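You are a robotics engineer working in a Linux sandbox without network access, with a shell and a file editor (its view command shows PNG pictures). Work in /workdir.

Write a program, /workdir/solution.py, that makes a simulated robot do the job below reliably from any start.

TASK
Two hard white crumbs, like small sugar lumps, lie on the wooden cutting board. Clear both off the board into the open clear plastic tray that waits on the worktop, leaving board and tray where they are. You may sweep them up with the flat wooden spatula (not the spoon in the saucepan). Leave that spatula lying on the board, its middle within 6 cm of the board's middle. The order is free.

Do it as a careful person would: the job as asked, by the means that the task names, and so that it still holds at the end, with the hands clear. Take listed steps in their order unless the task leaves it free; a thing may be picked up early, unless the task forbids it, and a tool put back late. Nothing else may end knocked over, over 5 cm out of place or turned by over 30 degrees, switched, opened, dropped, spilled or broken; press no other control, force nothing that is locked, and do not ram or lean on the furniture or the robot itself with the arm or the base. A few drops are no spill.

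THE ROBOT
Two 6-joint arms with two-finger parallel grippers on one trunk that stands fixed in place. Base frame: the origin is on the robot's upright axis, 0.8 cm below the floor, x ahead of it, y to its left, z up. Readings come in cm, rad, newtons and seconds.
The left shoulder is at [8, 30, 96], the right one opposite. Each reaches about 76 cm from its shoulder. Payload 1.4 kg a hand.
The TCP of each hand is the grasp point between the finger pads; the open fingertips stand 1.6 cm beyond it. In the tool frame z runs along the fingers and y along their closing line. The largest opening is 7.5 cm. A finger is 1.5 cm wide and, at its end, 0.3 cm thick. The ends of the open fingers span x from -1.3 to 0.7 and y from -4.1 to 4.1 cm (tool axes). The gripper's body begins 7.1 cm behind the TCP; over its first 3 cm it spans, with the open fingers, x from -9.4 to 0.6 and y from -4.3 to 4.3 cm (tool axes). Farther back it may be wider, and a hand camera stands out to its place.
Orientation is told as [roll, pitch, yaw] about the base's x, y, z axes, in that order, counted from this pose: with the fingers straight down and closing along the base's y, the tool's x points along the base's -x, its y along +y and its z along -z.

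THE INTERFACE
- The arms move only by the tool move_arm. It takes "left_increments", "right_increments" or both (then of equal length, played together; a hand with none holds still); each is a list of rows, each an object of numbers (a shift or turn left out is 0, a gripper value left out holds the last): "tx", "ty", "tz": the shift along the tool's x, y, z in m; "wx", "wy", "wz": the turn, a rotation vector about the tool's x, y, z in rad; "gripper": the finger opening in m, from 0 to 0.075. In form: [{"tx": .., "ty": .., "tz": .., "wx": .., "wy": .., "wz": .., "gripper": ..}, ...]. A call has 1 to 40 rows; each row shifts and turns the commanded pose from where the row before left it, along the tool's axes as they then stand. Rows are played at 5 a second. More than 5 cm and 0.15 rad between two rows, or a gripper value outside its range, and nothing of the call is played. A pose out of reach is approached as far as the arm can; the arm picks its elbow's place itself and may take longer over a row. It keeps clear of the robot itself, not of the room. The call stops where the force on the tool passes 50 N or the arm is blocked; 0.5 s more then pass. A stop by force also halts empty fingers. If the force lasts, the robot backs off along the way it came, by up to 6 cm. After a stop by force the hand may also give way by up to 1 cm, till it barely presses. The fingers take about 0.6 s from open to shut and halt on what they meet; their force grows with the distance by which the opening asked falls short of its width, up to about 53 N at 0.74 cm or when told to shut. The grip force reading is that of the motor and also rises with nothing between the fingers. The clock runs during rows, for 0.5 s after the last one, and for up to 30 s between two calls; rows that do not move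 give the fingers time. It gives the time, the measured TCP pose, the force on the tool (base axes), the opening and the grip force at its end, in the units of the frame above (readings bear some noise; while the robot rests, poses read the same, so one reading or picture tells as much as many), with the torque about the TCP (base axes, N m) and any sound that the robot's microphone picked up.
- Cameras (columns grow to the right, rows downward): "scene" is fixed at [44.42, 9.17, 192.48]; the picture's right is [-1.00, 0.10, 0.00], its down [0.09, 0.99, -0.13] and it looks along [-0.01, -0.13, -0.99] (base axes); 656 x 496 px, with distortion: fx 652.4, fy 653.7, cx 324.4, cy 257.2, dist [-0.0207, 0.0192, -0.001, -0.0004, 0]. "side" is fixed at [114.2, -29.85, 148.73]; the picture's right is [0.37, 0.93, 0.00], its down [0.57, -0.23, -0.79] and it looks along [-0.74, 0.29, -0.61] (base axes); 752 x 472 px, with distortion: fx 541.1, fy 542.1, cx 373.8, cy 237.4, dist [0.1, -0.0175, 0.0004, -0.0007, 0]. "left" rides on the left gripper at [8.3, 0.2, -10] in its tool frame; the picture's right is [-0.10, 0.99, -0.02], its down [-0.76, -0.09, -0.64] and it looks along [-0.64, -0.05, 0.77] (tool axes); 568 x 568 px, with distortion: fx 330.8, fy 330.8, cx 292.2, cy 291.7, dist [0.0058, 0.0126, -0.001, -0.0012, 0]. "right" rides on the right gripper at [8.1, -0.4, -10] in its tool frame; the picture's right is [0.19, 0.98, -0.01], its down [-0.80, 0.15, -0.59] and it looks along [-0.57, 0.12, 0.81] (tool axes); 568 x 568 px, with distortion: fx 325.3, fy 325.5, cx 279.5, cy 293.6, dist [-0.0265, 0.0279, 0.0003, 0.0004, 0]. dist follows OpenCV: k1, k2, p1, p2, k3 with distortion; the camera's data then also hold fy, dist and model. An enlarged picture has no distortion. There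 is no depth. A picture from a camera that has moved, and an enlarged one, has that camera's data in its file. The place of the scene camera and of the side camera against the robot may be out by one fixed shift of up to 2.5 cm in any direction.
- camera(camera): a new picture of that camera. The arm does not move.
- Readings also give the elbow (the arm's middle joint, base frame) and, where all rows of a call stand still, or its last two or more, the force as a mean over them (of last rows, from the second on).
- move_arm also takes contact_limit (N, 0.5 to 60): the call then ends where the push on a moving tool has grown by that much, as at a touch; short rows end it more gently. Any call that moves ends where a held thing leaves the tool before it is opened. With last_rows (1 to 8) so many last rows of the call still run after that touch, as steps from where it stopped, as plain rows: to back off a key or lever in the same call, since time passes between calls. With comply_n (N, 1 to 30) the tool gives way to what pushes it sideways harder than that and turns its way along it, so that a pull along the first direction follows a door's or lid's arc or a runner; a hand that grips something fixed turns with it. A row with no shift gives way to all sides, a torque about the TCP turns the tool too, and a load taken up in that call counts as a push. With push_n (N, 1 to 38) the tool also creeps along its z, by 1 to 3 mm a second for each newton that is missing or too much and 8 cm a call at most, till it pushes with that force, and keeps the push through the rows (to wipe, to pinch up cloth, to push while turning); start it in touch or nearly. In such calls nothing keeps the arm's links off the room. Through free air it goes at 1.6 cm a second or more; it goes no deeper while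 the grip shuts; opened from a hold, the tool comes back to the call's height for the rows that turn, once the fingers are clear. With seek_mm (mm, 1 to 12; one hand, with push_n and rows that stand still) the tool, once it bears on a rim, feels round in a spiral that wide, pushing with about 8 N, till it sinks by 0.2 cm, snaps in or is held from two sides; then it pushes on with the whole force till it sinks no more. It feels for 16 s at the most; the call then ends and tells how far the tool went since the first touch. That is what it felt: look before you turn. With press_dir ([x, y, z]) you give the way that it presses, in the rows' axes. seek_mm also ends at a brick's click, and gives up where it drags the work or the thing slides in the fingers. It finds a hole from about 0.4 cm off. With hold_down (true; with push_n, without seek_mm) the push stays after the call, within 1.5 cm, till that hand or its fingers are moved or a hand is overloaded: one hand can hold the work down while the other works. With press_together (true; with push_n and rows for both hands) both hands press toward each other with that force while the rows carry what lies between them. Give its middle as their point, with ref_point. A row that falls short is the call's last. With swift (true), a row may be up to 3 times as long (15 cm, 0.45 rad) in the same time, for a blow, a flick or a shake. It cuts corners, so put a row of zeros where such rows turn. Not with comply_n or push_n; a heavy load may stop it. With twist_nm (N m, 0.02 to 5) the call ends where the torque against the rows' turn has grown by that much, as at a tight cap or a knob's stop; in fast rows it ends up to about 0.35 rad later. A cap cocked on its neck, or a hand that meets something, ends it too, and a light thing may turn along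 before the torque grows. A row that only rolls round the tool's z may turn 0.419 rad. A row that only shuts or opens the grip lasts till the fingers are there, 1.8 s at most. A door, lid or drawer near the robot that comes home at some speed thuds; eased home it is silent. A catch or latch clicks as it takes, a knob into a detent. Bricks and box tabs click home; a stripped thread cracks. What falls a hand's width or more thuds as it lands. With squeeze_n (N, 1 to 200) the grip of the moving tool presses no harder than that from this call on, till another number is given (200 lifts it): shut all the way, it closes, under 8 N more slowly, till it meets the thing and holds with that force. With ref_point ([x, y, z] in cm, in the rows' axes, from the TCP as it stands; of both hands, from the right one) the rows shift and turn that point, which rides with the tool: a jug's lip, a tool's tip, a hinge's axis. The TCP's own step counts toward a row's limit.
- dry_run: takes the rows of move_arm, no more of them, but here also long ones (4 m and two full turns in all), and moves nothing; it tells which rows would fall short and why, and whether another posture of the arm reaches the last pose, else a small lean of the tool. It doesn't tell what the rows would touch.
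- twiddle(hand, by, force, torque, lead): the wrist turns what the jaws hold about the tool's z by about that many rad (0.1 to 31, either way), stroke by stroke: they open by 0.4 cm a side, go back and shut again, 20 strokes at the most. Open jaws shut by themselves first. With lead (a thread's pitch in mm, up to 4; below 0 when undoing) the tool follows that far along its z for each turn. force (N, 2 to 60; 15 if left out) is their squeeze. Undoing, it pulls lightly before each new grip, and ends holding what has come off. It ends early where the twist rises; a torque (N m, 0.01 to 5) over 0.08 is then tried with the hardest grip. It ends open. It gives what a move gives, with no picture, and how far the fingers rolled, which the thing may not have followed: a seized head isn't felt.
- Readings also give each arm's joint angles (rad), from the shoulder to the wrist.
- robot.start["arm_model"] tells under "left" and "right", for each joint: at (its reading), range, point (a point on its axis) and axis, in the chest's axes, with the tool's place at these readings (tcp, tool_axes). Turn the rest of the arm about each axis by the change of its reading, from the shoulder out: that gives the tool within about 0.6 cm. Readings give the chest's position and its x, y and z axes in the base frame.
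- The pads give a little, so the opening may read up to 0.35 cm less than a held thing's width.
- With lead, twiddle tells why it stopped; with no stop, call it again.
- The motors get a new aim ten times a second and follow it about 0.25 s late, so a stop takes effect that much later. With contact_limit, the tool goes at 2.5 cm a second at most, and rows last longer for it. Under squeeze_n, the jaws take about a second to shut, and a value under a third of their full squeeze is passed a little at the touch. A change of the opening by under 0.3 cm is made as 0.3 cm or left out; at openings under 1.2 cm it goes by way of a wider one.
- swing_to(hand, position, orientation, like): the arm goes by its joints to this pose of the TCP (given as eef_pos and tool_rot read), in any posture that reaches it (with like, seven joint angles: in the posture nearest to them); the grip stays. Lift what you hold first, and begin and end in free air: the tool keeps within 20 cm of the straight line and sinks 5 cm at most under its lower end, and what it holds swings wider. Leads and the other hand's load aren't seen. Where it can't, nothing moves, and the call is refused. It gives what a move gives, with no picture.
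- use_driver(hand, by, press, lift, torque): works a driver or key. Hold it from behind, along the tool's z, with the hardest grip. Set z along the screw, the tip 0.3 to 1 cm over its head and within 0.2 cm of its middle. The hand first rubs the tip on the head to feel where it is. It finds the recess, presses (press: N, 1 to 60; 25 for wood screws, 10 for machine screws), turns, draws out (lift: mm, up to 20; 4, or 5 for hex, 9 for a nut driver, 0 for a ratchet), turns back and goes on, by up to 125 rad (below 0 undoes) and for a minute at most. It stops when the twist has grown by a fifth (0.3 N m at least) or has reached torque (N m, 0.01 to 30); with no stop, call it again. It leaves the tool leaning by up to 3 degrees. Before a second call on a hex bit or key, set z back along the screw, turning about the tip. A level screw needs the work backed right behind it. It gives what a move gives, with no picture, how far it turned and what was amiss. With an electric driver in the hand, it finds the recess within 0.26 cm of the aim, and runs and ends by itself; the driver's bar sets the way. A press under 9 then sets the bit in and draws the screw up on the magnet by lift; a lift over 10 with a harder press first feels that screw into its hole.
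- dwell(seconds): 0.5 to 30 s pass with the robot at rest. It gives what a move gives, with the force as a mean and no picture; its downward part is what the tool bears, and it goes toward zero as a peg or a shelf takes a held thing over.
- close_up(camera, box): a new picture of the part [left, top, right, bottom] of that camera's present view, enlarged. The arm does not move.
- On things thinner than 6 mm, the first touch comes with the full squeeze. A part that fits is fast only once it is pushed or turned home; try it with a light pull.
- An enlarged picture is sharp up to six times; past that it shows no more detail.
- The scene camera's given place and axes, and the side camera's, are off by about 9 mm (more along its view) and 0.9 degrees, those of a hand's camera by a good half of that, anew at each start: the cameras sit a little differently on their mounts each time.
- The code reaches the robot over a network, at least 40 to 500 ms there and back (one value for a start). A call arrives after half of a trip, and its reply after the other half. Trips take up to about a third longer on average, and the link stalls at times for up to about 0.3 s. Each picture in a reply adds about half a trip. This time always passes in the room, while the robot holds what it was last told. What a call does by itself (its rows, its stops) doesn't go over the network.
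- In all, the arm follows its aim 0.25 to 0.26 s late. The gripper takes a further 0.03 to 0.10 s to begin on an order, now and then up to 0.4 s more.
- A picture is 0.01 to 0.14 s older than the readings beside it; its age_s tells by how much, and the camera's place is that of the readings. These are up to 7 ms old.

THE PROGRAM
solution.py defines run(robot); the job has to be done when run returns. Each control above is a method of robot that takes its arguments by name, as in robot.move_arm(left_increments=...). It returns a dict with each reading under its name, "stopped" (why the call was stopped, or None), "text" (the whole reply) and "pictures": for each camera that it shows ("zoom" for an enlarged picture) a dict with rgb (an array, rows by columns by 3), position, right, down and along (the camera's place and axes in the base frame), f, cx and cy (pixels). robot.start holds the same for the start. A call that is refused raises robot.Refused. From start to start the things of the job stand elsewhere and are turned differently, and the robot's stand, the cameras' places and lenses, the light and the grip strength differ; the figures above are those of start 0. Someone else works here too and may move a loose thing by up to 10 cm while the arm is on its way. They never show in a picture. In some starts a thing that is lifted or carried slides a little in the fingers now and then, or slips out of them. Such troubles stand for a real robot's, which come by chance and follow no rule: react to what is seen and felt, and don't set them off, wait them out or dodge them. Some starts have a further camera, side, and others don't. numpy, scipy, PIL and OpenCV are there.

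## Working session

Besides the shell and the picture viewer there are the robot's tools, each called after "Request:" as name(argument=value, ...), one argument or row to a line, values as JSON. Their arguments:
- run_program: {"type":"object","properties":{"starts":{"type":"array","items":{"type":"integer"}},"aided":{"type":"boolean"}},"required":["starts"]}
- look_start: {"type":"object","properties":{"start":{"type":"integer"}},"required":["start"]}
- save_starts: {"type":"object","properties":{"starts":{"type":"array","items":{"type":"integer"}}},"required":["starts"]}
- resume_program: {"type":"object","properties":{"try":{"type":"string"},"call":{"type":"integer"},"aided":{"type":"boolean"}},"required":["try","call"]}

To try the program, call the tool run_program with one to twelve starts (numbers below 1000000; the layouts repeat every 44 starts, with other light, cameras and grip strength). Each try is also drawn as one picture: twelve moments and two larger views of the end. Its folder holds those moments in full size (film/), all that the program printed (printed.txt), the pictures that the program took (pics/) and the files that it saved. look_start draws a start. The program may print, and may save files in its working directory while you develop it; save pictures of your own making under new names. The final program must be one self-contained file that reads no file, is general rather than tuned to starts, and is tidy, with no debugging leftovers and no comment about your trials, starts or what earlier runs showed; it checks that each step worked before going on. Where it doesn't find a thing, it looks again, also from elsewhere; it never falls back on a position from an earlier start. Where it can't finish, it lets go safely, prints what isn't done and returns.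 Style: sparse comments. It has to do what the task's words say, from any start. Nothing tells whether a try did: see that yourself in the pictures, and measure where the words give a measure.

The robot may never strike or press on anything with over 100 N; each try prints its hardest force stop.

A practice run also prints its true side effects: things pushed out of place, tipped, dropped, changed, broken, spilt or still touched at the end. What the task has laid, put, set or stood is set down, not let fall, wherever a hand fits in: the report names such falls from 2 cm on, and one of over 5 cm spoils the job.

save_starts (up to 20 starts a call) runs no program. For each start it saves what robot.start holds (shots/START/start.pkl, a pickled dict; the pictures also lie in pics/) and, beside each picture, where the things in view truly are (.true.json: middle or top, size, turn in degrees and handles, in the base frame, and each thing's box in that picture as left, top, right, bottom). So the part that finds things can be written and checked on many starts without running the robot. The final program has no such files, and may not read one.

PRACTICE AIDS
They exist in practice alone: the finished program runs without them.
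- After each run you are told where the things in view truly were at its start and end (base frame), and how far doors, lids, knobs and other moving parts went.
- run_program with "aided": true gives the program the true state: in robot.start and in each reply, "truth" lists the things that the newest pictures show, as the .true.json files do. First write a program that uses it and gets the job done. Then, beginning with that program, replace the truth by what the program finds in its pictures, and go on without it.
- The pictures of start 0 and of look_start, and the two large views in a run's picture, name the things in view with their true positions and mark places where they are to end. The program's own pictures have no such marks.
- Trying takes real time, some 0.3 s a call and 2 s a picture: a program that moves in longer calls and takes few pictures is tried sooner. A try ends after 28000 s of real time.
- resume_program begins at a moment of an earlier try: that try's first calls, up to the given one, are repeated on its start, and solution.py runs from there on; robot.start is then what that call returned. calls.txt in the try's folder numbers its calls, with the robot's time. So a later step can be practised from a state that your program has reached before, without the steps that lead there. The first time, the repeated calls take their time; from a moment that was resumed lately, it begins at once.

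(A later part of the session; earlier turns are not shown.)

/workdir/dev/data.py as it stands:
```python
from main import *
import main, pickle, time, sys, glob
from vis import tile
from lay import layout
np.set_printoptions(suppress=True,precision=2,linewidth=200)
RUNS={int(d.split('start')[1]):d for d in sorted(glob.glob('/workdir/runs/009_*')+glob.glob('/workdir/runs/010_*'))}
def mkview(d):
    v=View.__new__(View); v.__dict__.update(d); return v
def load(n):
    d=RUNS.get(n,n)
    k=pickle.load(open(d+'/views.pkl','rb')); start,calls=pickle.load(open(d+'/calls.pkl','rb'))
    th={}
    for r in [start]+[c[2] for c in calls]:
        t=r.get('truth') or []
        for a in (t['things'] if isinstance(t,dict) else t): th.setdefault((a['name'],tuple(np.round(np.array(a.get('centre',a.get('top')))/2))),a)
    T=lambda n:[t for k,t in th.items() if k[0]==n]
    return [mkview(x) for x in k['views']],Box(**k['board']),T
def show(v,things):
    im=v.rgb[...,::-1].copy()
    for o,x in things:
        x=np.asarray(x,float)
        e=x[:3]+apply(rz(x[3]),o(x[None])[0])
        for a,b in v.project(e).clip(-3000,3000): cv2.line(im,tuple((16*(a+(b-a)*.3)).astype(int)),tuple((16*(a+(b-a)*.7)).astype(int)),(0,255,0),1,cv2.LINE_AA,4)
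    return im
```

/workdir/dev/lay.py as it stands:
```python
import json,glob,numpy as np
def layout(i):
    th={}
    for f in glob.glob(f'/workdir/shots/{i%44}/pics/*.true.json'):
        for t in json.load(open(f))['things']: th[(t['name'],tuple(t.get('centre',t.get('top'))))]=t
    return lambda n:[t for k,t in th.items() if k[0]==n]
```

```bash
cd /workdir && cat src/b_view.py src/c_find.py
```

```text
# ---------------------------------------------------------------- pictures

def blur(image, sigma):
    return cv2.GaussianBlur(image, (0, 0), sigma)


def peaks(image, radius, least):
    """Rows and columns of the local maxima, highest first."""
    highest = cv2.dilate(image, np.ones((2 * radius + 1,) * 2, np.uint8))
    rows, columns = np.nonzero((image == highest) & (image > least))
    order = np.argsort(-image[rows, columns])
    return rows[order], columns[order]


class View:
    """A picture with the model of its camera."""

    def __init__(self, camera, picture, readings):
        self.camera = camera
        self.rgb = np.ascontiguousarray(picture["rgb"], np.uint8)
        self.focal = np.array([picture["f"], picture.get("fy", picture["f"])], float)
        self.centre = np.array([picture["cx"], picture["cy"]], float)
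        self.distortion = np.array(picture.get("dist", np.zeros(5)), float)
        axes = np.column_stack([picture["right"], picture["down"], picture["along"]])
        self.pos = np.array(picture["position"], float)
        self.rot = Rotation.from_matrix(axes).as_matrix()
        self.joints = {side: joint_angles(side, readings) for side in SIDES}
        self.gaps = {side: readings[side + "_finger_gap"] for side in SIDES}
        pos, rot = self.carrier(0)
        self.mount = (self.pos - pos) @ rot, rot.T @ self.rot
        self.play = np.zeros(6)
        self.offset = np.zeros(6)
        self.points = self.pixels = self.free = None
        self.noise = 0.5
        self.mask_arms({side: 0 for side in SIDES}, 22)

    def carrier(self, offset):
        if self.camera in SIDES:
            return forward(self.camera, self.joints[self.camera] + offset)
        return np.zeros(3), np.eye(3)

    def place(self, error):
        """Correct the pose by errors of the joints and the mount, in standard deviations."""
        spread = 1 if self.camera in SIDES else 4
        self.offset = 0.03 * error[:6] + 0.003 * self.play
        pos, rot = self.carrier(self.offset)
        shift = self.mount[1] @ (spread * error[6:9] * [0.3, 0.3, 0.7])
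        tilt = Rotation.from_rotvec(spread * 0.006 * error[9:]).as_matrix()
        self.pos = pos + rot @ (self.mount[0] + shift)
        self.rot = rot @ self.mount[1] @ tilt

    def mask_arms(self, offsets, margin):
        free = np.ones(self.rgb.shape[:2], np.uint8)
        for side in SIDES:
            for part in arm_parts(side, self.joints[side] + offsets[side], self.gaps[side]):
                if ((part - self.pos) @ self.rot[:, 2]).min() > 1:
                    pixels = self.project(part).clip(-9000, 9000).astype(np.int32)
                    cv2.fillConvexPoly(free, cv2.convexHull(pixels), 0)
        self.free = cv2.erode(free, np.ones((2 * margin + 1,) * 2, np.uint8))

    def project(self, points):
        local = (points - self.pos) @ self.rot
        depth = np.maximum(local[..., 2], 0.1)
        x, y = local[..., 0] / depth, local[..., 1] / depth
        k1, k2, p1, p2 = self.distortion[:4]
        r = np.minimum(x * x + y * y, 2.5)
        gain = 1 + r * (k1 + k2 * r) + 2 * (p1 * y + p2 * x).clip(-0.1, 0.1)
        return np.stack([x * gain + p2 * r, y * gain + p1 * r], -1) * self.focal + self.centre

    def hit(self, pixels, height):
        """Where the rays through these pixels meet a level plane."""
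        unit = ((pixels - self.centre) / self.focal).reshape(-1, 1, 2)
        rays = xyz(*cv2.undistortPoints(unit, np.eye(3), self.distortion)[:, 0].T, 1) @ self.rot.T
        return self.pos + rays * (height - self.pos[2]) / np.minimum(rays[:, 2:], -1e-3)

    def sample(self, image, points):
        """The values of an image at points in space, and whether each one is in view."""
        pixels = self.project(points).astype(np.float32).reshape(-1, points.shape[-2], 2)
        values = cv2.remap(image, pixels, None, cv2.INTER_LINEAR, borderMode=cv2.BORDER_REPLICATE)
        seen = cv2.remap(self.free, pixels, None, cv2.INTER_NEAREST)
        shape = points.shape[:-1]
        return values.reshape(shape + image.shape[2:]), seen.reshape(shape).astype(np.float32)

    @property
    def log(self):
        return np.log1p(self.rgb / np.float32(12))

    @functools.lru_cache(maxsize=72)
    def blurred(self, level):
        return cv2.convertScaleAbs(blur(self.log, 2 ** (level / 2)), alpha=80)

    def colours(self, points, sigma):
        values, seen = self.sample(self.blurred(round(np.clip(2 * np.log2(sigma), -1, 4))), points)
        return values / np.float32(80), seen

    def steepness(self, points):
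        return (self.pos[2] - points[..., 2]) / norm(self.pos - points)

    def spots(self, height):
        """For each pixel, how much it looks like a pale crumb on calm wood at this height."""
        size = self.rgb.shape[1::-1]
        x, y = np.meshgrid(*[(np.arange(n) - c) / f
                             for n, c, f in zip(size, self.centre, self.focal)])
        nearness = xyz(x, y, 1) @ self.rot[2] / (height - self.pos[2])
        levels = np.round(4 * np.log(np.maximum(nearness, 1e-4) * self.focal[0] / 4))
        radius = np.hypot(*np.mgrid[-11:12, -11:12])
        ring = ((radius > 6.5) & (radius < 11)).astype(np.float32)
        ring /= ring.sum()
        result = np.zeros(size[::-1], np.float32)
        for level in np.unique(levels[(nearness > 1 / 160) & (levels > -3) & (levels < 10)]):
            zoom = np.exp(-level / 4)
            small = cv2.resize(self.rgb, None, fx=zoom, fy=zoom, interpolation=cv2.INTER_AREA)
            log = blur(np.log(small + np.float32(25)), 0.6)
            ground = np.log(cv2.medianBlur(small, 19) + np.float32(25))
            paler = blur(((log - ground)[..., 1:].max(-1) / 0.4).clip(0, 1), 1.8)
            grey = log[..., 1:].mean(-1)
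            unrest = cv2.filter2D(grey ** 2, -1, ring) - cv2.filter2D(grey, -1, ring) ** 2
            warm = ((ground[..., 0] - ground[..., 1] + 0.04) / 0.06).clip(0, 1)
            lit = ((ground[..., 0] - np.log(65)) / 0.3).clip(0, 1)
            response = paler * warm * lit / (1 + unrest / 0.015)
            result = np.where(levels == level, cv2.resize(response, size), result)
        return (result * self.free).astype(np.float32)


# ---------------------------------------------------------------- calibration

class Chart:
    """A map of the board's grain, against which arms and cameras are calibrated."""
    HALF, STEP, PATCH = 36, 0.1, 20

    def __init__(self, middle, view):
        self.middle = middle.copy()
        self.errors = {camera: np.zeros(12) for camera in (*SIDES, "scene", "side")}
        self.warp = np.zeros(9)
        self.settled = False
        self.marks = plane_grid(middle, 9, 1.8).reshape(-1, 3)
        self.views = [view]
        self.grain = self.cover = self.agreement = None
        view.points = self.marks[::5]
        view.pixels = view.project(view.points)
        self.redraw()

    def grid(self):
        return plane_grid(self.middle, self.HALF, self.STEP)

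    def grain_of(self, view):
        log, seen = view.sample(view.log[..., :2].mean(-1), self.grid())
        return (blur(log, 0.8) - blur(log, 3.5)).clip(-0.04, 0.04) * seen, seen

    def redraw(self):
        total = weights = squares = square_weights = 1e-9
        for view in self.views:
            grain, seen = self.grain_of(view)
            weight = seen * float(view.steepness(self.middle)) ** 2
            total, weights = total + weight * grain, weights + weight
            squares, square_weights = squares + (weight * grain) ** 2, square_weights + weight ** 2
        self.cover = weights > 1e-3
        self.grain = total / weights * self.cover
        possible = squares * (weights ** 2 / square_weights - 1)
        self.agreement = blur(total ** 2 - squares, 5) / (blur(possible, 5) + 1e-6)

    def warped(self, points):
        offset = (points - self.middle)[:, :2]
        offset = offset + offset @ (0.15 * self.warp[:4].reshape(2, 2))
        offset /= 1 + offset @ (0.005 * self.warp[4:6, None])
        return self.middle + xyz(*offset.T) + 5 * self.warp[6:]

    def match(self, view, search, tolerance):
        """Find patches of the grain in a view, within `search` of where they are expected."""
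        grain, seen = self.grain_of(view)
        reach, size = round(search / self.STEP), 2 * self.PATCH + 1
        grain = np.pad(grain, reach)
        cells = np.round(((self.marks - self.middle)[:, :2] + self.HALF) / self.STEP).astype(int)
        pairs = []
        for cell in cells[(cells > self.PATCH).all(1) & (cells < len(seen) - size).all(1)]:
            x, y = cell - self.PATCH
            patch = np.s_[y:y + size, x:x + size]
            if not self.cover[patch].all() or (search < 1 and not seen[patch].all()):
                continue
            window = grain[y:y + size + 2 * reach, x:x + size + 2 * reach]
            fit = cv2.matchTemplate(window, self.grain[patch], cv2.TM_CCOEFF_NORMED)
            _, best, _, (u, v) = cv2.minMaxLoc(fit)
            if best > 0.3 and 0 < min(u, v) and max(u, v) < 2 * reach:
                fine = [(a - c) / (2 * (a - 2 * b + c) - 1e-9)
                        for a, b, c in (fit[v, u - 1:u + 2], fit[v - 1:v + 2, u])]
                pairs.append([cell, cell + np.add((u, v), fine) - reach])
        if len(pairs) < 14:
            return False
        there, here = (np.array(pairs) * self.STEP - self.HALF).swapaxes(0, 1).copy()
        mapping, agree = cv2.findHomography(there, here, cv2.RANSAC, tolerance)
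        keep = np.flatnonzero(agree)
        if len(keep) < 14:
            return False
        view.points = self.middle + xyz(*there[keep].T)
        view.pixels = view.project(self.middle + xyz(*here[keep].T))
        smooth = cv2.perspectiveTransform(there[None, keep], mapping)[0]
        view.noise = 0.2 + 1.5 * (view.project(self.middle + xyz(*smooth.T)) - view.pixels).std()
        return True

    def misfit(self, view):
        view.place(self.errors[view.camera])
        return (view.project(self.warped(view.points)) - view.pixels).ravel() / view.noise

    def solve(self, camera=None):
        """Gauss-Newton over the errors of the cameras, the play of each view and the map."""
        shared = [] if self.settled else [self.warp]
        cameras = [camera] if self.settled else self.errors
        views = [view for view in self.views if view.camera in cameras]
        blocks = shared + [self.errors[name] for name in cameras] + [view.play for view in views]
        ends = np.cumsum([len(block) for block in blocks])
        index = {id(b): np.arange(end - len(b), end) for b, end in zip(blocks, ends)}
        for _ in range(3):
            normal, slope = np.eye(ends[-1]), np.concatenate(blocks)
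            for view in views:
                own = shared + [self.errors[view.camera], view.play]
                misfit, rows = self.misfit(view), []
                for block in own:
                    for k in range(len(block)):
                        block[k] += 1e-4
                        rows.append((self.misfit(view) - misfit) / 1e-4)
                        block[k] -= 1e-4
                rows, where = np.array(rows), np.concatenate([index[id(b)] for b in own])
                normal[np.ix_(where, where)] += rows @ rows.T
                slope[where] += rows @ misfit
            step = np.linalg.solve(normal, slope)
            for block in blocks:
                block -= step[index[id(block)]]
        for view in views:
            view.place(self.errors[view.camera])
            view.points = self.warped(view.points)
        if not self.settled:
            self.marks = self.warped(self.marks)
            self.middle[2] = self.marks[0, 2]
            self.warp[:] = 0
            self.redraw()

    def add(self, view):
        """Place a view as well as can be; tells whether it was matched to the grain."""
        known = sum(other.camera == view.camera for other in self.views)
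        view.place(self.errors[view.camera])
        matched = self.match(view, 2.5 if known > 2 else 9, 0.3)
        if matched:
            self.views.append(view)
            self.solve(view.camera)
            if self.match(view, 0.6, 0.08):
                self.solve(view.camera)
            matched = norm(view.play) < 7 and self.misfit(view).std() < 3
            if not matched:
                self.views.pop()
                self.solve(view.camera)
                view.play[:] = 0
                view.place(self.errors[view.camera])
        return matched


# ---------------------------------------------------------------- finding things

BLUER, PALER = np.float32([[-0.7, 0, 1], [0, 0.5, 0.5]])
RIM, WORK_HEIGHT = 0.3, 91.0
BLADE_HALF_WIDTH, BLADE_START, HANDLE_RADIUS = 0.09, 0.34, 0.55


@dataclass(eq=False)
class Spatula:
    """Its x axis runs from the handle to the blade."""
    middle: np.ndarray
    rot: np.ndarray
    length: float

    def shape(self):
        handle = xyz(np.linspace(-0.5, 0.5, 17), 0)
        x, y = np.meshgrid([BLADE_START, 0.41, 0.5], [-BLADE_HALF_WIDTH, BLADE_HALF_WIDTH])
        return self.length * np.vstack([handle, xyz(x.ravel(), y.ravel())])

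    def thickness(self):
        return np.where(self.shape()[:, 0] < 0.3 * self.length, HANDLE_RADIUS, 0.1)

    def points(self):
        return self.middle + self.shape() @ self.rot.T

    corners = points

    def local(self, pos, rot):
        return (pos - self.middle) @ self.rot, self.rot.T @ rot


def segments(corners):
    """The edges between successive corners; the inside is on their left."""
    return np.stack([corners, np.roll(corners, -1, -2)], -2)


def rectangle(half_x, half_y, z, bevel):
    x = [half_x, half_x, half_x - bevel, 0 * half_x, bevel - half_x, -half_x]
    y = [0 * half_y, half_y - bevel, half_y, half_y, half_y, half_y - bevel]
    x, y = np.stack(x + [-v for v in x], -1), np.stack(y + [-v for v in y], -1)
    return segments(xyz(x, y, np.asarray(z)[..., None]))


# Outlines take rows of x, y, z, yaw and their own measures. They give edges in their own frame.
# An edge on the x axis stands for one side of the round handle.

def board_outline(values):
    half_x, half_y, thickness = values[:, 4:].T
    return np.concatenate([rectangle(half_x, half_y, z, 1.2) for z in (-0.1, -thickness)], 1)


def tray_outline(values):
    return rectangle(values[:, 4], values[:, 5], 0.0, 1.4)


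def crumb_outline(values):
    return segments(values[:, 4, None, None] * xyz([1, -1, -1, 1], [1, 1, -1, -1]))


def spatula_outline(values):
    x = np.array([-0.42, -0.2, 0.02, 0.22, 0.255, BLADE_START, 0.495, 0.503])
    y = np.array([0, 0, 0, 0, 0.025, BLADE_HALF_WIDTH, BLADE_HALF_WIDTH, 0.001])
    edges = np.delete(segments(xyz(np.r_[x, x[::-1]], np.r_[-y, y[::-1]])), [3, 7, 11, 15], 0)
    hole = segments([-0.468, 0, 0.016] + 0.0115 * xyz([1, -1, -1, 1], [1, 1, -1, -1]))
    edges = np.vstack([edges, hole])
    return apply(ry(values[:, 5, None, None]), values[:, 4, None, None, None] * edges)


def contrast(step, tint):
    size = norm(step) if tint is None else np.maximum(step @ tint, 0)
    return size / (size + 0.1)


def outline_score(views, outline, values, width, tint=None):
    """The mean contrast across an outline's edges, for each row of values."""
    edges = outline(values)
    bulge = HANDLE_RADIUS * ~edges[0, ..., 1:2].any(1, keepdims=True)
    edges = values[:, None, None, :3] + apply(rz(values[:, 3, None, None]), edges)
    along = np.linspace(0.15, 0.85, 5)[:, None]
    total, weights = 0.1, 0.5
    for view in views:
        middles = edges.mean(2)
        across = np.cross(view.pos - middles, edges[:, :, 1] - edges[:, :, 0])
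        across = (across / norm(across)[..., None])[:, :, None]
        points = edges[:, :, :1] + along * (edges[:, :, 1:] - edges[:, :, :1]) - bulge * across
        points = np.stack([points + width * across, points - width * across], 1)
        sigma = 0.6 * width * view.focal[0] / norm(view.pos - values[0, :3])
        colours, seen = view.colours(points.reshape(len(values), -1, 3), sigma)
        colours = colours.reshape(points.shape).mean(3)
        weight = seen.reshape(points.shape[:-1]).min((1, 3)) * view.steepness(middles)
        total = total + weight * contrast(colours[:, 0] - colours[:, 1], tint)
        weights = weights + weight
    return np.sqrt(total / weights).mean(1) ** 2


def fit_outline(views, outline, start, spread, tint=None):
    """Refine an outline's values by the cross-entropy method; gives its score and values."""
    start, spread = np.array(start, float), np.array(spread, float)
    mean, cover = np.zeros(len(start)), np.eye(len(start))
    for width in np.repeat([0.3, 0.2, 0.12], 4):
        trials = RANDOM.multivariate_normal(mean, cover, 160)
        scores = outline_score(views, outline, start + spread * trials, width, tint)
        best = trials[np.argsort(0.002 * (trials ** 2).sum(1) - scores)[:16]]
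        mean, cover = best.mean(0), 0.25 * cover + 0.75 * np.cov(best.T)
    values = start + spread * mean
    return outline_score(views, outline, values[None], 0.15, tint)[0], values


def search_outline(views, outline, middle, half, measures, yaws, weight, tint=None):
    """The likeliest places and turns of an outline in a level square."""
    step, ways = 0.3, np.arange(24) * np.pi / 12
    grid = plane_grid(middle, half, step / 2)
    total, weights = 0.1, 0.5
    for view in views:
        log, seen = view.sample(view.log, grid)
        by_y, by_x = (3.5 * g[::2, ::2] for g in np.gradient(blur(log, 1.2), axis=(0, 1)))
        seen = (seen * view.steepness(grid))[::2, ::2].astype(np.float32)
        steps = (by_y * float(np.cos(way)) - by_x * float(np.sin(way)) for way in ways)
        total, weights = total + seen * [contrast(s, tint) for s in steps], weights + seen
    maps = total / weights
    maps -= 0.4 * (np.roll(maps, 6, 0) + np.roll(maps, -6, 0))
    maps = np.array([cv2.dilate(m, np.ones((3, 3))) for m in maps.clip(0)])
    size, border = maps.shape[1], 70
    maps = np.pad(maps, ((0, 0), (border, border), (border, border)))
    edges = outline(np.array([[0, 0, 0, 0, *measures]], float))[0]
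    edges[..., 1] -= HANDLE_RADIUS * (edges[..., 1] == 0) * np.sign(np.diff(edges[..., 0]))
    best, best_yaw = np.zeros((2, size, size), np.float32)
    for yaw in yaws:
        score = 0
        for a, b in edges @ rz(yaw).T:
            way = round(bearing(b - a) * 12 / np.pi) % 24
            cells = np.round((a + np.outer([0.2, 0.5, 0.8], b - a)) / step).astype(int) + border
            score += np.sqrt(sum(maps[way, y:y + size, x:x + size] for x, y, _ in cells))
        best, best_yaw = np.maximum(best, score), np.where(score > best, yaw, best_yaw)
    grid = grid[::2, ::2]
    cells = peaks((best * weight(grid)).astype(np.float32), 4, 0)
    return list(zip(grid[cells], best_yaw[cells]))


def woodiness(views, board, points):
    """From 0 to 1, how near the colour at some points comes to the redness of the board."""
    def redness(where):
        total, weights = 0, 1e-6
        for view in views:
            log, seen = view.colours(where, 1)
            weight = seen * view.steepness(where)
            total, weights = total + weight * (log[..., 0] - log[..., 1]), weights + weight
        return total / weights

    wood = max(np.median(redness(plane_grid(board.top, 7, 1))), 0.1)
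    return (redness(points) / (0.6 * wood)).clip(0, 1)


def find_board(chart):
    agreement = chart.agreement[::4, ::4].clip(0, 0.7) - 0.3
    offsets, half = plane_grid(np.zeros(3), 20, 0.4), np.array([16.0, 11.0])
    yaws = np.arange(0, np.pi, 0.04)
    kernels = [Box(np.zeros(3), yaw, half, 0).inset(offsets) > 0 for yaw in yaws]
    fits = np.array([cv2.filter2D(agreement, -1, k / k.sum(), borderType=cv2.BORDER_CONSTANT)
                     for k in kernels])
    if fits.max() < 0:
        raise Setback("the board was not found")
    index, row, column = np.unravel_index(fits.argmax(), fits.shape)
    start = [*chart.grid()[4 * row, 4 * column], yaws[index], *half, 2.2]
    fits = [fit_outline(chart.views, board_outline, start, [1, 1, 0, 0.04, 0.7, 0.5, 0.1])
            for _ in range(2)]
    values = max(fits, key=first)[1]
    return Box(values[:3], values[3], values[4:6], values[6])


def fit_tray(views, tray, freedom=1.0):
    spread = freedom * np.array([0.6, 0.6, 0.4, 0.07, 0.4, 0.25])
    start = [*(tray.top - RIM * UP), tray.yaw, *tray.half]
    score, values = fit_outline(views, tray_outline, start, spread, BLUER)
    top = values[:3] + RIM * UP
    return score, Box(top, values[3], values[4:], top[2] - tray.foot[2])


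def find_tray(views, board, known):
    def beside_board(grid):
        wood = blur(woodiness(views, board, grid - 6 * UP), 20)
        return (board.inset(grid) < -2.5) * wood.clip(0, 0.5)

    half = np.array([8, 4.45])
    starts = search_outline(views, tray_outline, board.foot + 5.8 * UP, 45, half,
                            np.arange(0, np.pi, 0.08), beside_board, BLUER)
    trays = [Box(rim + RIM * UP, yaw, half, 5.8 + RIM) for rim, yaw in starts[:3]]
    return [fit_tray(views, tray) for tray in trays + known]


def fit_spatula(views, spatula, spread):
    axis = spatula.rot[:, 0]
    start = [*spatula.middle, bearing(axis), spatula.length, -np.arcsin(axis[2])]
    score, values = fit_outline(views, spatula_outline, start, spread)
    return score, Spatula(values[:3], rz(values[3]) @ ry(values[5]), values[4])


def find_spatula(views, board, known):
    def on_wood(grid):
        return blur(woodiness(views, board, grid), 12).clip(0, 0.7)

    length = known[0].length if known else 1.86 * board.half[0]
    spatulas, fits = list(known), []
    for surface, half, count in ((board.foot, 45, 4), (board.top, 21, 2)):
        starts = search_outline(views, spatula_outline, surface + HANDLE_RADIUS * UP, half,
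                                [length, 0], np.arange(0, 2 * np.pi, 0.04), on_wood)
        spatulas += [Spatula(middle, rz(yaw), length) for middle, yaw in starts[:count]]
    for spatula in spatulas:
        leaning = board.inset(spatula.points()).max() > 1 and board.inset(spatula.middle) < 4
        rise, pitch = (0.7, 0.08) if leaning else (0.15, 0)
        score, spatula = fit_spatula(views, spatula, [0.6, 0.6, rise, 0.03, 0.8, pitch])
        wood = woodiness(views, board, spatula.points()).mean()
        fits.append((score * min(wood / 0.88, 1) ** 2, spatula))
    return fits


def fit_crumb(views, crumb, spread):
    start = [*crumb.top, crumb.yaw, crumb.half[0]]
    score, values = fit_outline(views, crumb_outline, start, spread, PALER)
    return score, Box(values[:3], values[3], values[[4, 4]], values[2] - crumb.foot[2])


def refind_crumb(views, crumb):
    """How well a crumb shows near its place, and its shift across the first line of sight."""
    starts = crumb.top + plane_grid(np.zeros(3), 0.7, 0.7).reshape(-1, 3) @ views[0].rot.T
    score, seen = max((fit_crumb(views, replace(crumb, top=top), [0.25, 0.25, 0.25, 0.05, 0])
                       for top in starts), key=first)
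    shift, sight = seen.top - crumb.top, seen.top - views[0].pos
    return score, replace(crumb, top=seen.top - sight * (shift @ sight) / (sight @ sight))


def find_crumbs(views, board, tray):
    """The two likeliest crumbs on the board, on the worktop or in the tray."""
    feet = plane_grid(board.foot, 42, 0.2)
    feet[..., 2] += board.height * (board.inset(feet) > 0) + 0.4 * (tray.inset(feet) > 1)
    total, weights = 0, 0.2
    for view in views:
        spots, seen = view.sample(view.spots(board.top[2]), feet + 0.7 * UP)
        weight = seen * view.steepness(feet)
        total, weights = total + weight * np.sqrt(spots), weights + weight
    support, fits = (total / weights).astype(np.float32), []
    for cell in list(zip(*peaks(support, 7, 0.2)))[:6]:
        score, crumb = max((fit_crumb(views, Box(feet[cell] + 1.2 * UP, yaw, np.full(2, 0.8), 1.2),
                                      [0.25, 0.25, 0.15, 0.25, 0.06]) for yaw in (0, np.pi / 4)),
                           key=first)
        fits.append((score * support[cell], crumb))
    return [crumb for score, crumb in sorted(fits, key=first)[-2:] if score > 0.15]


def guess_crumbs(views):
    """A point on the board between the crumbs, from views that are not yet calibrated."""
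    found = []
    for view in views:
        spots = view.spots(WORK_HEIGHT)
        rows, columns = (index[:10] for index in peaks(spots, 7, 0.08))
        if len(rows) > 1:
            found.append((view, np.column_stack([columns, rows]), spots[rows, columns]))
    best, middle = 0.0, None
    for height in WORK_HEIGHT + np.arange(-13, 13, 0.5):
        pairs = []
        for view, pixels, scores in found:
            points = view.hit(pixels, height)
            a, b = np.nonzero(1 - np.eye(len(points)))
            centres, spans = (points[a] + points[b]) / 2, points[a] - points[b]
            away = np.min([norm(centres - shoulder) for shoulder in SHOULDER.values()], 0)
            sound = (abs(norm(spans) - 13) < 10) & (abs(away - 58) < 30)
            pairs.append((centres, spans, sound * np.sqrt(scores[a] * scores[b])))
        centres, spans, _ = (np.concatenate(column) for column in zip(*pairs))
        support = sum((s * np.exp(-(norm(centres[:, None] - c) / 7) ** 2
                                  - (norm(spans[:, None] - d) / 2.2) ** 2)).max(1)
                      for c, d, s in pairs) * np.exp(-((height - WORK_HEIGHT) / 40) ** 2)
        if support.max() > best:
            best, middle = support.max(), centres[support.argmax()] - 0.8 * UP
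    return best, middle
```

```bash
cd /workdir && dev/lg 259; echo ------; dev/lg 228; echo ------; dev/lg 233 | head -90
```

```text
 find_tray [0.56 0.29 0.30]([69.0 31.3 101.0] 173 [16.6 9.32] h6.2)
 find_tray [0.56 0.29 0.25 0.56]([69.0 31.4 101.0] 173 [16.6 9.3] h6.2)
 find_spatula [0.68 0.18 0.42 0.45 0.47 0.43]([51.1 1.36 95.3] -91 p0.00 L31.6)
 find_spatula [0.69 0.68 0.47 0.43 0.14 0.48 0.46]([51.1 1.36 95.3] -91 p0.00 L31.6)
 find_crumbs [([64.8 10.8 98.1] 7) ([75.3 12.3 98.1] 7)]
PICK_CRUMB #51 [(left 2.0 [63.9 10.9 98.4] tilt 0.85) ([64.8 10.8 98.1] 7)]
 refind_crumb [0.44 ([64.8 10.8 98.1] 7)]
DROP_CRUMB #63 [(left 5.4 [66.8 32.2 101.1] tilt 0.92)]
 fit_tray [0.44 ([69.1 31.5 100.9] 172 [16.5 9.24] h6.1)]
 find_tray [0.60 0.31 0.26 0.60]([69.1 31.4 101.0] 173 [16.6 9.26] h6.2)
 find_spatula [0.68 0.68 0.42 0.43 0.45 0.46 0.39]([51.1 1.49 95.3] -92 p0.00 L31.6)
 find_crumbs [([67.1 33.3 96.2] 62) ([75.3 12.3 98.1] 7)]
PICK_SPATULA #88 [(left 20.7 [51.4 12.0 96.2] tilt 0.75)]
 fit_spatula [0.17 ([50.9 1.29 95.3] -91 p0.00 L31.6)]
Looking again: the spatula is no longer there.
 find_tray [0.61 0.31 0.25 0.61]([69.1 31.4 101.0] 173 [16.6 9.26] h6.2)
 find_spatula [0.14 0.65 0.46 0.37 0.41 0.42 0.43]([43.4 6.56 95.4] -92 p0.00 L31.3)
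 find_spatula [0.68 0.68 0.45 0.39 0.35 0.41 0.43]([43.4 6.6 95.4] -92 p0.00 L31.3)
 find_crumbs [([67.2 33.3 96.2] 64) ([75.3 12.3 98.1] 8)]
END real time 485 cpu 78 rss 313 calls 116 views 42
------
Looking again: the board was not found.
 find_tray [0.47 0.34 0.31]([55.4 -2.1 90.8] 11 [15.0 8.28] h6.2)
 find_tray [0.50 0.34 0.31 0.50]([55.3 -2.16 91.1] 10 [14.7 8.2] h6.5)
 find_spatula [0.40 0.57 0.66 0.67 0.44 0.54]([72.2 12.5 85.5] 178 p-0.15 L30.2)
 find_spatula [0.68 0.62 0.55 0.59 0.54 0.59 0.60]([72.5 12.3 85.8] -180 p-0.06 L28.5)
 find_crumbs [([51.3 -17.2 86.5] 45)]
 find_crumbs [([60.9 -19.6 86.3] 16) ([51.4 -17.3 86.4] 45)]
END real time 345 cpu 61 rss 297 calls 69 views 29
------
 find_tray [0.47 0.34 0.31]([57.4 -59.6 102.1] 67 [17.0 9.56] h6.2)
 find_tray [0.49 0.35 0.27 0.49]([57.2 -59.5 102.1] 69 [16.9 9.64] h6.2)
 find_spatula [0.65 0.41 0.45 0.44 0.43 0.45]([17.4 -60.4 96.5] -145 p0.00 L31.3)
 find_spatula [0.68 0.68 0.44 0.40 0.36 0.43 0.43]([17.4 -60.4 96.5] -145 p0.00 L31.3)
 find_crumbs [([36.9 -68.4 99.3] 44) ([44.8 -75.5 99.2] 44)]
PICK_CRUMB #41 [(right 0.2 [36.6 -68.1 99.7] tilt 0.44) ([36.9 -68.4 99.3] 44)]
 refind_crumb [0.53 ([36.9 -68.5 99.3] 44)]
DROP_CRUMB #54 [(right 4.9 [56.6 -59.9 101.9] tilt 0.92)]
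 fit_tray [0.44 ([57.2 -59.6 102.1] 69 [17.2 9.66] h6.1)]
 find_tray [0.55 0.43 0.36 0.55]([57.4 -59.7 102.1] 67 [17.0 9.51] h6.2)
 find_spatula [0.66 0.66 0.37 0.37 0.42 0.45 0.34]([17.5 -60.4 96.5] -144 p0.00 L31.2)
 find_crumbs [([59.6 -59.8 97.4] 42) ([44.8 -75.5 99.4] 48)]
PICK_CRUMB #80 [(right 1.5 [44.2 -75. 99.6] tilt 0.78) ([44.8 -75.5 99.4] 48)]
 refind_crumb [0.46 ([44.8 -75.5 99.3] 48)]
DROP_CRUMB #93 [(right 5.3 [55.5 -62.8 102.3] tilt 0.96)]
 fit_tray [0.43 ([57.6 -59.7 102.0] 66 [17.2 9.52] h6.1)]
 find_tray [0.55 0.42 0.34 0.55]([57.4 -59.7 102.1] 67 [17.0 9.54] h6.2)
 find_spatula [0.66 0.66 0.38 0.42 0.45 0.39 0.46]([17.5 -60.4 96.5] -145 p0.00 L31.2)
 find_crumbs [([53.1 -62.1 97.3] 39) ([56.6 -64.0 97.5] -10)]
PICK_SPATULA #118 [(right 2.2 [18.3 -59.7 97.5] tilt 0.75)]
 fit_spatula [0.54 ([17.4 -60.4 96.5] -145 p0.00 L31.2)]
LAY_SPATULA #134 [(right 0.1 [32.4 -79.1 99.7] tilt 0.75)]
 find_tray [0.53 0.36 0.32 0.53]([57.4 -59.6 102.2] 67 [16.9 9.53] h6.2)
 find_spatula [0.66 0.57 0.53 0.45 0.44 0.66 0.55]([32.6 -80.7 98.7] -96 p0.00 L31.4)
 find_crumbs [([33.5 -67.0 99.2] -43) ([56.7 -63.8 97.3] 70)]
PICK_CRUMB #159 [(right 4.4 [33.6 -66.4 99.7] tilt 0.51) ([33.5 -67.0 99.2] -43)]
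 refind_crumb [0.45 ([33.7 -66.2 98.4] -43)]
DROP_CRUMB #173 [(right 5.1 [57.6 -58.6 102.6] tilt 0.99)]
 fit_tray [0.40 ([57.2 -59.7 102.0] 69 [16.7 9.61] h6.1)]
 find_tray [0.54 0.34 0.40 0.54]([57.5 -59.7 102.2] 67 [16.9 9.6] h6.3)
 find_spatula [0.24 0.42 0.45 0.42 0.46 0.46 0.44]([24.0 -73.1 97.1] -129 p0.03 L32.7)
 find_spatula [0.48 0.48 0.45 0.45 0.47 0.44 0.42]([23.9 -73.1 97.1] -129 p0.03 L33.4)
 find_crumbs [([14.7 -84.1 97.1] 2) ([56.6 -64.0 97.5] -10)]
PICK_SPATULA #203 [(right 10.1 [27.0 -69.2 98.1] tilt 0.64)]
 fit_spatula [0.37 ([24.3 -72.8 97.1] -128 p0.03 L33.4)]
Looking again: the fingers missed.
 find_tray [0.52 0.41 0.38 0.52]([57.4 -59.6 102.1] 67 [16.9 9.57] h6.2)
 find_spatula [0.47 0.46 0.36 0.42 0.38 0.47 0.42]([24.6 -73. 97.3] -131 p0.00 L34.2)
 find_crumbs [([51.4 -111.6 97.3] 0) ([56.6 -63.9 97.4] -10)]
PICK_SPATULA #230 [(right 3.4 [27.9 -69.0 98.4] tilt 0.61)]
 fit_spatula [0.37 ([24.6 -73. 97.3] -131 p0.00 L34.2)]
Looking again: the fingers missed.
 find_tray [0.54 0.40 0.33 0.54]([57.4 -59.6 102.1] 67 [16.9 9.53] h6.2)
 find_spatula [0.47 0.44 0.38 0.35 0.46 0.41 0.43]([24.5 -73.0 97.3] -130 p0.02 L34.2)
 find_crumbs [([47.9 -39.2 97.2] 14) ([56.6 -63.9 97.4] -10)]
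PICK_SPATULA #258 [(right 3.6 [27.7 -69.0 98.3] tilt 0.63)]
 fit_spatula [0.37 ([24.5 -72.9 97.3] -130 p0.02 L34.2)]
Looking again: the fingers missed.
 find_tray [0.54 0.37 0.40 0.54]([57.4 -59.6 102.2] 67 [16.9 9.55] h6.2)
 find_spatula [0.46 0.46 0.43 0.24 0.37 0.46 0.42]([24.4 -73.0 97.2] -130 p0.03 L34.1)
 find_crumbs [([47.9 -39.1 97.1] 15) ([56.6 -63.9 97.5] -10)]
PICK_SPATULA #285 [(right 4.0 [27.6 -69.0 98.2] tilt 0.64)]
 fit_spatula [0.37 ([24.7 -72.7 97.2] -129 p0.03 L34.1)]
Looking again: the fingers missed.
 find_tray [0.52 0.40 0.38 0.52]([57.4 -59.5 102.2] 68 [16.9 9.41] h6.2)
 find_spatula [0.45 0.41 0.45 0.44 0.32 0.44 0.43]([24.3 -73.0 97.0] -129 p0.03 L33.5)
 find_crumbs [([52. -111.7 96.9] -3) ([56.6 -63.8 97.4] 68)]
PICK_SPATULA #313 [(right 4.7 [27.4 -69.0 97.9] tilt 0.64)]
 fit_spatula [0.37 ([24.3 -72.9 97.0] -128 p0.03 L33.5)]
Looking again: the fingers missed.
 find_tray [0.52 0.37 0.35 0.52]([57.4 -59.6 102.1] 67 [16.8 9.53] h6.2)
 find_spatula [0.46 0.47 0.41 0.44 0.34 0.45 0.43]([24.7 -73.0 97.2] -131 p0.01 L33.9)
 find_crumbs [([48.2 -39.6 97.2] 16) ([56.5 -63.8 97.4] -10)]
PICK_SPATULA #341 [(right 3.7 [27.9 -69.1 98.3] tilt 0.61)]
 fit_spatula [0.36 ([24.9 -73.0 97.2] -130 p0.01 L33.9)]
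Looking again: the fingers missed.
 find_tray [0.50 0.33 0.38 0.50]([57.3 -59.6 102.2] 66 [16.8 9.53] h6.2)
 find_spatula [0.46 0.44 0.43 0.34 0.44 0.47 0.40]([24.1 -73.0 98.3] -132 p0.09 L34.6)
 find_crumbs [([51.1 -111.1 97.2] 23) ([56.4 -63.8 97.4] 71)]
PICK_SPATULA #369 [(right 2.4 [27.5 -69.1 98.9] tilt 0.70)]
 fit_spatula [0.37 ([24.1 -73.1 98.3] -132 p0.09 L34.6)]
Looking again: the fingers missed.
 find_tray [0.50 0.38 0.38 0.50]([57.1 -59.2 101.9] 69 [17.2 9.47] h5.9)
 find_spatula [0.49 0.47 0.44 0.43 0.38 0.47 0.37]([24.5 -73.1 97.4] -134 p0.16 L35.3)
 find_crumbs [([48.0 -39.4 97.3] 12) ([56.4 -63.7 97.3] -6)]
PICK_SPATULA #396 [(right 5.8 [28.1 -69.1 97.7] tilt 0.78)]
 fit_spatula [0.34 ([24.6 -73.0 97.4] -134 p0.16 L35.3)]
Looking again: the fingers missed.
 find_tray [0.47 0.36 0.34 0.49]([57.3 -59.6 102.2] 67 [16.8 9.51] h6.2)
 find_spatula [0.44 0.45 0.45 0.38 0.39 0.46 0.40]([23.9 -73.3 98.1] -131 p0.11 L34.1)
 find_crumbs [([48.2 -39.6 97.3] 17) ([56.2 -63.8 97.4] 41)]
PICK_SPATULA #424 [(right 2.7 [27.2 -69.4 98.6] tilt 0.71)]
 fit_spatula [0.34 ([23.8 -73.2 98.1] -130 p0.11 L34.1)]
Looking again: the fingers missed.
TRACE like=self.link.readings[self.side + "_joint angles"]) | File "solution.py" line 1502 in _call | assert len(CALLS) < 450 'too long' | AssertionError: too long | 
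END real time 1226 cpu 189 rss 409 calls 450 views 138
```

```bash
cd /workdir && cat dev/rec.py dev/sv.py dev/t20.py dev/ed.py; ls runs/016_start228; grep TRUE runs/016_start228/log.txt | head
```

```text
from data import *
def thing(x):
    if isinstance(x,dict): return Box(**x) if 'top' in x else Spatula(**x)
    return [thing(y) for y in x] if isinstance(x,list) else x
def rundir(n): return n if '/' in str(n) else sorted(glob.glob(f'/workdir/runs/*_start{n}'))[-1]
def view(n,i):
    if not isinstance(i,tuple): return mkview(pickle.load(open(rundir(n)+'/views/%d.pkl'%i,'rb')))
    v=view(n,i[0]); v.pos,v.rot=i[1:]; return v
def record(n):
    class Lazy(dict):
        def __getitem__(s,i): return view(n,i)
    return Lazy(),[(e[0],e[1],thing(e[2]),thing(e[3]),e[4]) for e in pickle.load(open(rundir(n)+'/events.pkl','rb'))]
def vals(t):
    if isinstance(t,Spatula): return spatula_outline,[*t.middle,bearing(t.rot[:,0]),t.length,-np.arcsin(t.rot[2,0])]
    return (crumb_outline,[*t.top,t.yaw,t.half[0]]) if t.half[0]<2 else (tray_outline,[*t.top,t.yaw,*t.half])
if __name__=='__main__':
    ims=[]
    for n in sys.argv[1:]:
        V,E=record(n)
        for name,idx,a,r,c in E:
            if name.startswith(('fit','refind')):
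                im=show(V[idx[0]],[vals(r[1])]); cv2.putText(im,'%s #%d %.2f'%(n[-6:],c,r[0]),(10,550),0,1,(255,255,255),2); ims.append(im)
    cv2.imwrite('v.png',tile(ims,6,320))
from rec import *
# sv.py START i j k ... : tile of recorded views
n=sys.argv[1]; ims=[]
for i in sys.argv[2:]:
    if ':' in i: n,i=i.split(':')
    v=view(n,int(i)); im=cv2.resize(v.rgb[...,::-1],(420,420*v.rgb.shape[0]//v.rgb.shape[1]),interpolation=cv2.INTER_AREA); im=(255*(im/255.)**.7).astype(np.uint8)
    cv2.putText(im,'%s v%s #%d'%(n[-4:],i,v.call),(5,20),0,.6,(255,255,255),2); ims.append(im)
cv2.imwrite('v.png',tile(ims,min(4,len(ims))))
from data import *
class L: pass
def scene(i):
    T=layout(i); l=L(); l.readings=pickle.load(open(f'../shots/{i}/start.pkl','rb')); S=Scene([Arm(l,s) for s in SIDES]); D=np.radians
    b=T('board')[0]; t=T('food box')[0]; z,rim=t['foot_top_z']; p=T('wooden spatula')[0]
    S.board=Box(np.array(b['top']),D(b['yaw']),np.array(b['size'])*[1.087,1.11]/2,b['top'][2]-z); S.middle=S.board.top
    S.tray=Box(np.r_[t['centre'][:2],rim],D(t['yaw']),np.array(t['size'][:2])/2,rim-z)
    S.spatula=Spatula(np.r_[p['centre'][:2],z+.55],rz(D(p['yaw'])),p['size'][0]); S.ground=S.spatula.points()
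    S.crumbs=[Box(np.r_[c['centre'][:2],c['foot_top_z'][1]],D(c['yaw']),np.array(c['size'][:2])/2,c['foot_top_z'][1]-b['top'][2]) for c in T('sugar cube')]
    return S
if __name__=='__main__':
  for i in map(int,sys.argv[1:]):
    S=scene(i); t=time.time(); out=[i]
    dr=[S.plan_drop(a) for a in S.arms]; takers=[p.arm for p in dr if p]
    for p in dr:
        if p: pos,rot=p.arm.pose(p.poses[-1]); out.append('%s%.0f(f%.1f)'%(p.arm.side[0],p.cost,(pos+rot@PAD)[2]-S.tray.foot[2]-1.1))
    G={}
    out.append('lay')
    for a in S.arms:
        g=S.grips(a)
        if len(g[0]): c,_=S.layings(a,g,[]); G[a]=(c,*g[1:]); out.append('%s%.0f'%(a.side[0],c.min()))
    for c in S.crumbs:
        P=[S.plan_pinch(a,c) for a in S.arms]; out.append('| '+' '.join('%s%.1f'%(p.arm.side[0],p.cost) for p in P if p))
        if not any(p and p.arm in takers for p in P):
            keep=S.crumbs; S.crumbs=[k for k in keep if k is c or not any(S.plan_pinch(a,k) for a in takers)]
            sp,co=S.landings(c,takers,S.spatula); out.append('land%.0f'%co.min())
            for a in G:
                k,q=S.strokes(a,G[a],c,sp,co); j=k.argmin(); pos,rot=a.pose(q[j]); R=rot[0]@G[a][2][j].T
                out.append('%s%.0f'%(a.side[0],k.min())+('' if k[j]==np.inf else '(s%.0f gr%.2f len%.0f %s r%.1f)'%(G[a][1][j][0],G[a][2][j][2,1],norm(pos[-1]-pos[0]),'B' if R[2,0]<0 else 'H',R[2,1])))
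            S.crumbs=keep
    print(*out,'%.0fs'%(time.time()-t),flush=True)
def sub(f,a,b):
    f='/workdir/'+f; s=open(f).read(); assert s.count(a)>=1,(f,a); open(f,'w').write(s.replace(a,b))
def cut(f,a,z,b):
    """replace from the start of a up to (not including) z"""
    f='/workdir/'+f; s=open(f).read(); i=s.index(a); j=s.index(z,i+1) if z else len(s); open(f,'w').write(s[:i]+b+s[j:])
calls.pkl
calls.txt
events.pkl
film
film.png
log.txt
pics
printed.txt
solution.py
views
   TRUE sugar  [59.4, -20.1, 86.5] -102.0 [86.0, 87.0] {'tilt': 0}
   TRUE food b [54.1, -2.8, 86.7] -168.0 [84.0, 89.5] {'tilt': 0}
   TRUE sugar  [50.4, -18.1, 86.5] -102.0 [86.0, 87.0] {'tilt': 0}
   TRUE wooden [37.7, -15.7, 84.5] 85.0 [84.0, 85.0] {'tilt': 0}
```

```bash
cd /workdir && grep -v '^    #' runs/016_start228/log.txt | cut -c1-150 | head -70
```

```text
   TRUE sugar  [59.4, -20.1, 86.5] -102.0 [86.0, 87.0] {'tilt': 0}
   TRUE food b [54.1, -2.8, 86.7] -168.0 [84.0, 89.5] {'tilt': 0}
   TRUE sugar  [50.4, -18.1, 86.5] -102.0 [86.0, 87.0] {'tilt': 0}
   TRUE wooden [37.7, -15.7, 84.5] 85.0 [84.0, 85.0] {'tilt': 0}
OBSERVE #4 [] t8
  guess_crumbs [1.01, [ 54.65 -13.05  87.2 ]]
  guess_crumbs [1.11, [ 54.66 -11.77  87.7 ]]
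  #17 view5 right True 83 play 0.9 noise 0.52 z 87.11
  #19 view6 right True 75 play 2.9 noise 0.48 z 87.29
Looking again: the board was not found.
OBSERVE #19 [] t56
  guess_crumbs [0.94, [ 56.13 -11.46  87.2 ]]
  guess_crumbs [0.95, [ 54.65 -13.05  87.2 ]]
  #34 view12 right False 0 play 0.0 noise 0.50 z 87.20
  #36 view13 right True 74 play 0.9 noise 0.38 z 93.77
  find_board Box([ 53.98 -10.14  93.77] 9 [31.8  23.12] h2.1)
  #38 view14 right True 45 play 1.0 noise 0.48 z 88.34
  #40 view15 right True 51 play 0.7 noise 0.59 z 88.14
  #42 view16 right True 43 play 2.7 noise 0.49 z 87.69
  #44 view17 right True 42 play 3.3 noise 0.50 z 87.34
  #47 view18 scene True 30 play 0.0 noise 0.63 z 87.49
  #48 view19 side False 0 play 0.0 noise 0.50 z 87.49
  #51 view20 left True 34 play 0.2 noise 0.69 z 87.20
  #53 view21 left True 19 play 1.4 noise 0.57 z 87.17
  #55 view22 left True 27 play 3.3 noise 0.64 z 86.88
  #57 view23 left True 34 play 3.3 noise 0.56 z 86.76
  find_board Box([89.78 14.   86.79] 44 [32.87 23.15] h2.2)
  find_tray [0.47, 0.34, 0.31]Box([55.46 -2.1  90.82] 11 [15.04  8.28] h6.2)
  #59 view24 left True 22 play 4.9 noise 1.63 z 86.79
  #61 view25 left True 14 play 4.2 noise 0.70 z 86.79
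  find_tray [0.50, 0.34, 0.31, 0.50]Box([55.31 -2.16 91.11] 10 [14.73  8.2 ] h6.5)
  find_spatula [0.40, 0.57, 0.66, 0.67, 0.44, 0.54]Spat([72.22 12.54 85.58] 178 p-0.15 L30.2)
  #63 view26 left False 0 play 0.0 noise 0.50 z 86.79
  #65 view27 left False 0 play 0.0 noise 0.50 z 86.79
  find_spatula [0.68, 0.62, 0.55, 0.59, 0.54, 0.59, 0.60]Spat([72.54 12.36 85.86] -180 p-0.06 L28.5)
  find_crumbs [Box([ 51.31 -17.29  86.57] 45 [1.57 1.57] h2.0)]
  #67 view28 left True 31 play 3.7 noise 2.12 z 86.79
  find_crumbs [Box([ 60.94 -19.67  86.3 ] 16 [1.51 1.51] h1.7), Box([ 51.4  -17.39  86.45] 45 [1.65 1.65] h1.8)]
END real time 345 cpu 61 rss 297 calls 69 views 29
```

```bash
cd /workdir/dev && python sv.py 228 0 1 4 5 6 11 12 13 14 15 16 17 && cat data.py
```

```text
from main import *
import main, pickle, time, sys, glob
from vis import tile
from lay import layout
np.set_printoptions(suppress=True,precision=2,linewidth=200)
RUNS={int(d.split('start')[1]):d for d in sorted(glob.glob('/workdir/runs/009_*')+glob.glob('/workdir/runs/010_*'))}
def mkview(d):
    v=View.__new__(View); v.__dict__.update(d); return v
def load(n):
    d=RUNS.get(n,n)
    k=pickle.load(open(d+'/views.pkl','rb')); start,calls=pickle.load(open(d+'/calls.pkl','rb'))
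    th={}
    for r in [start]+[c[2] for c in calls]:
        t=r.get('truth') or []
        for a in (t['things'] if isinstance(t,dict) else t): th.setdefault((a['name'],tuple(np.round(np.array(a.get('centre',a.get('top')))/2))),a)
    T=lambda n:[t for k,t in th.items() if k[0]==n]
    return [mkview(x) for x in k['views']],Box(**k['board']),T
def show(v,things):
    im=v.rgb[...,::-1].copy()
    for o,x in things:
        x=np.asarray(x,float)
        e=x[:3]+apply(rz(x[3]),o(x[None])[0])
        for a,b in v.project(e).clip(-3000,3000): cv2.line(im,tuple((16*(a+(b-a)*.3)).astype(int)),tuple((16*(a+(b-a)*.7)).astype(int)),(0,255,0),1,cv2.LINE_AA,4)
    return im
```

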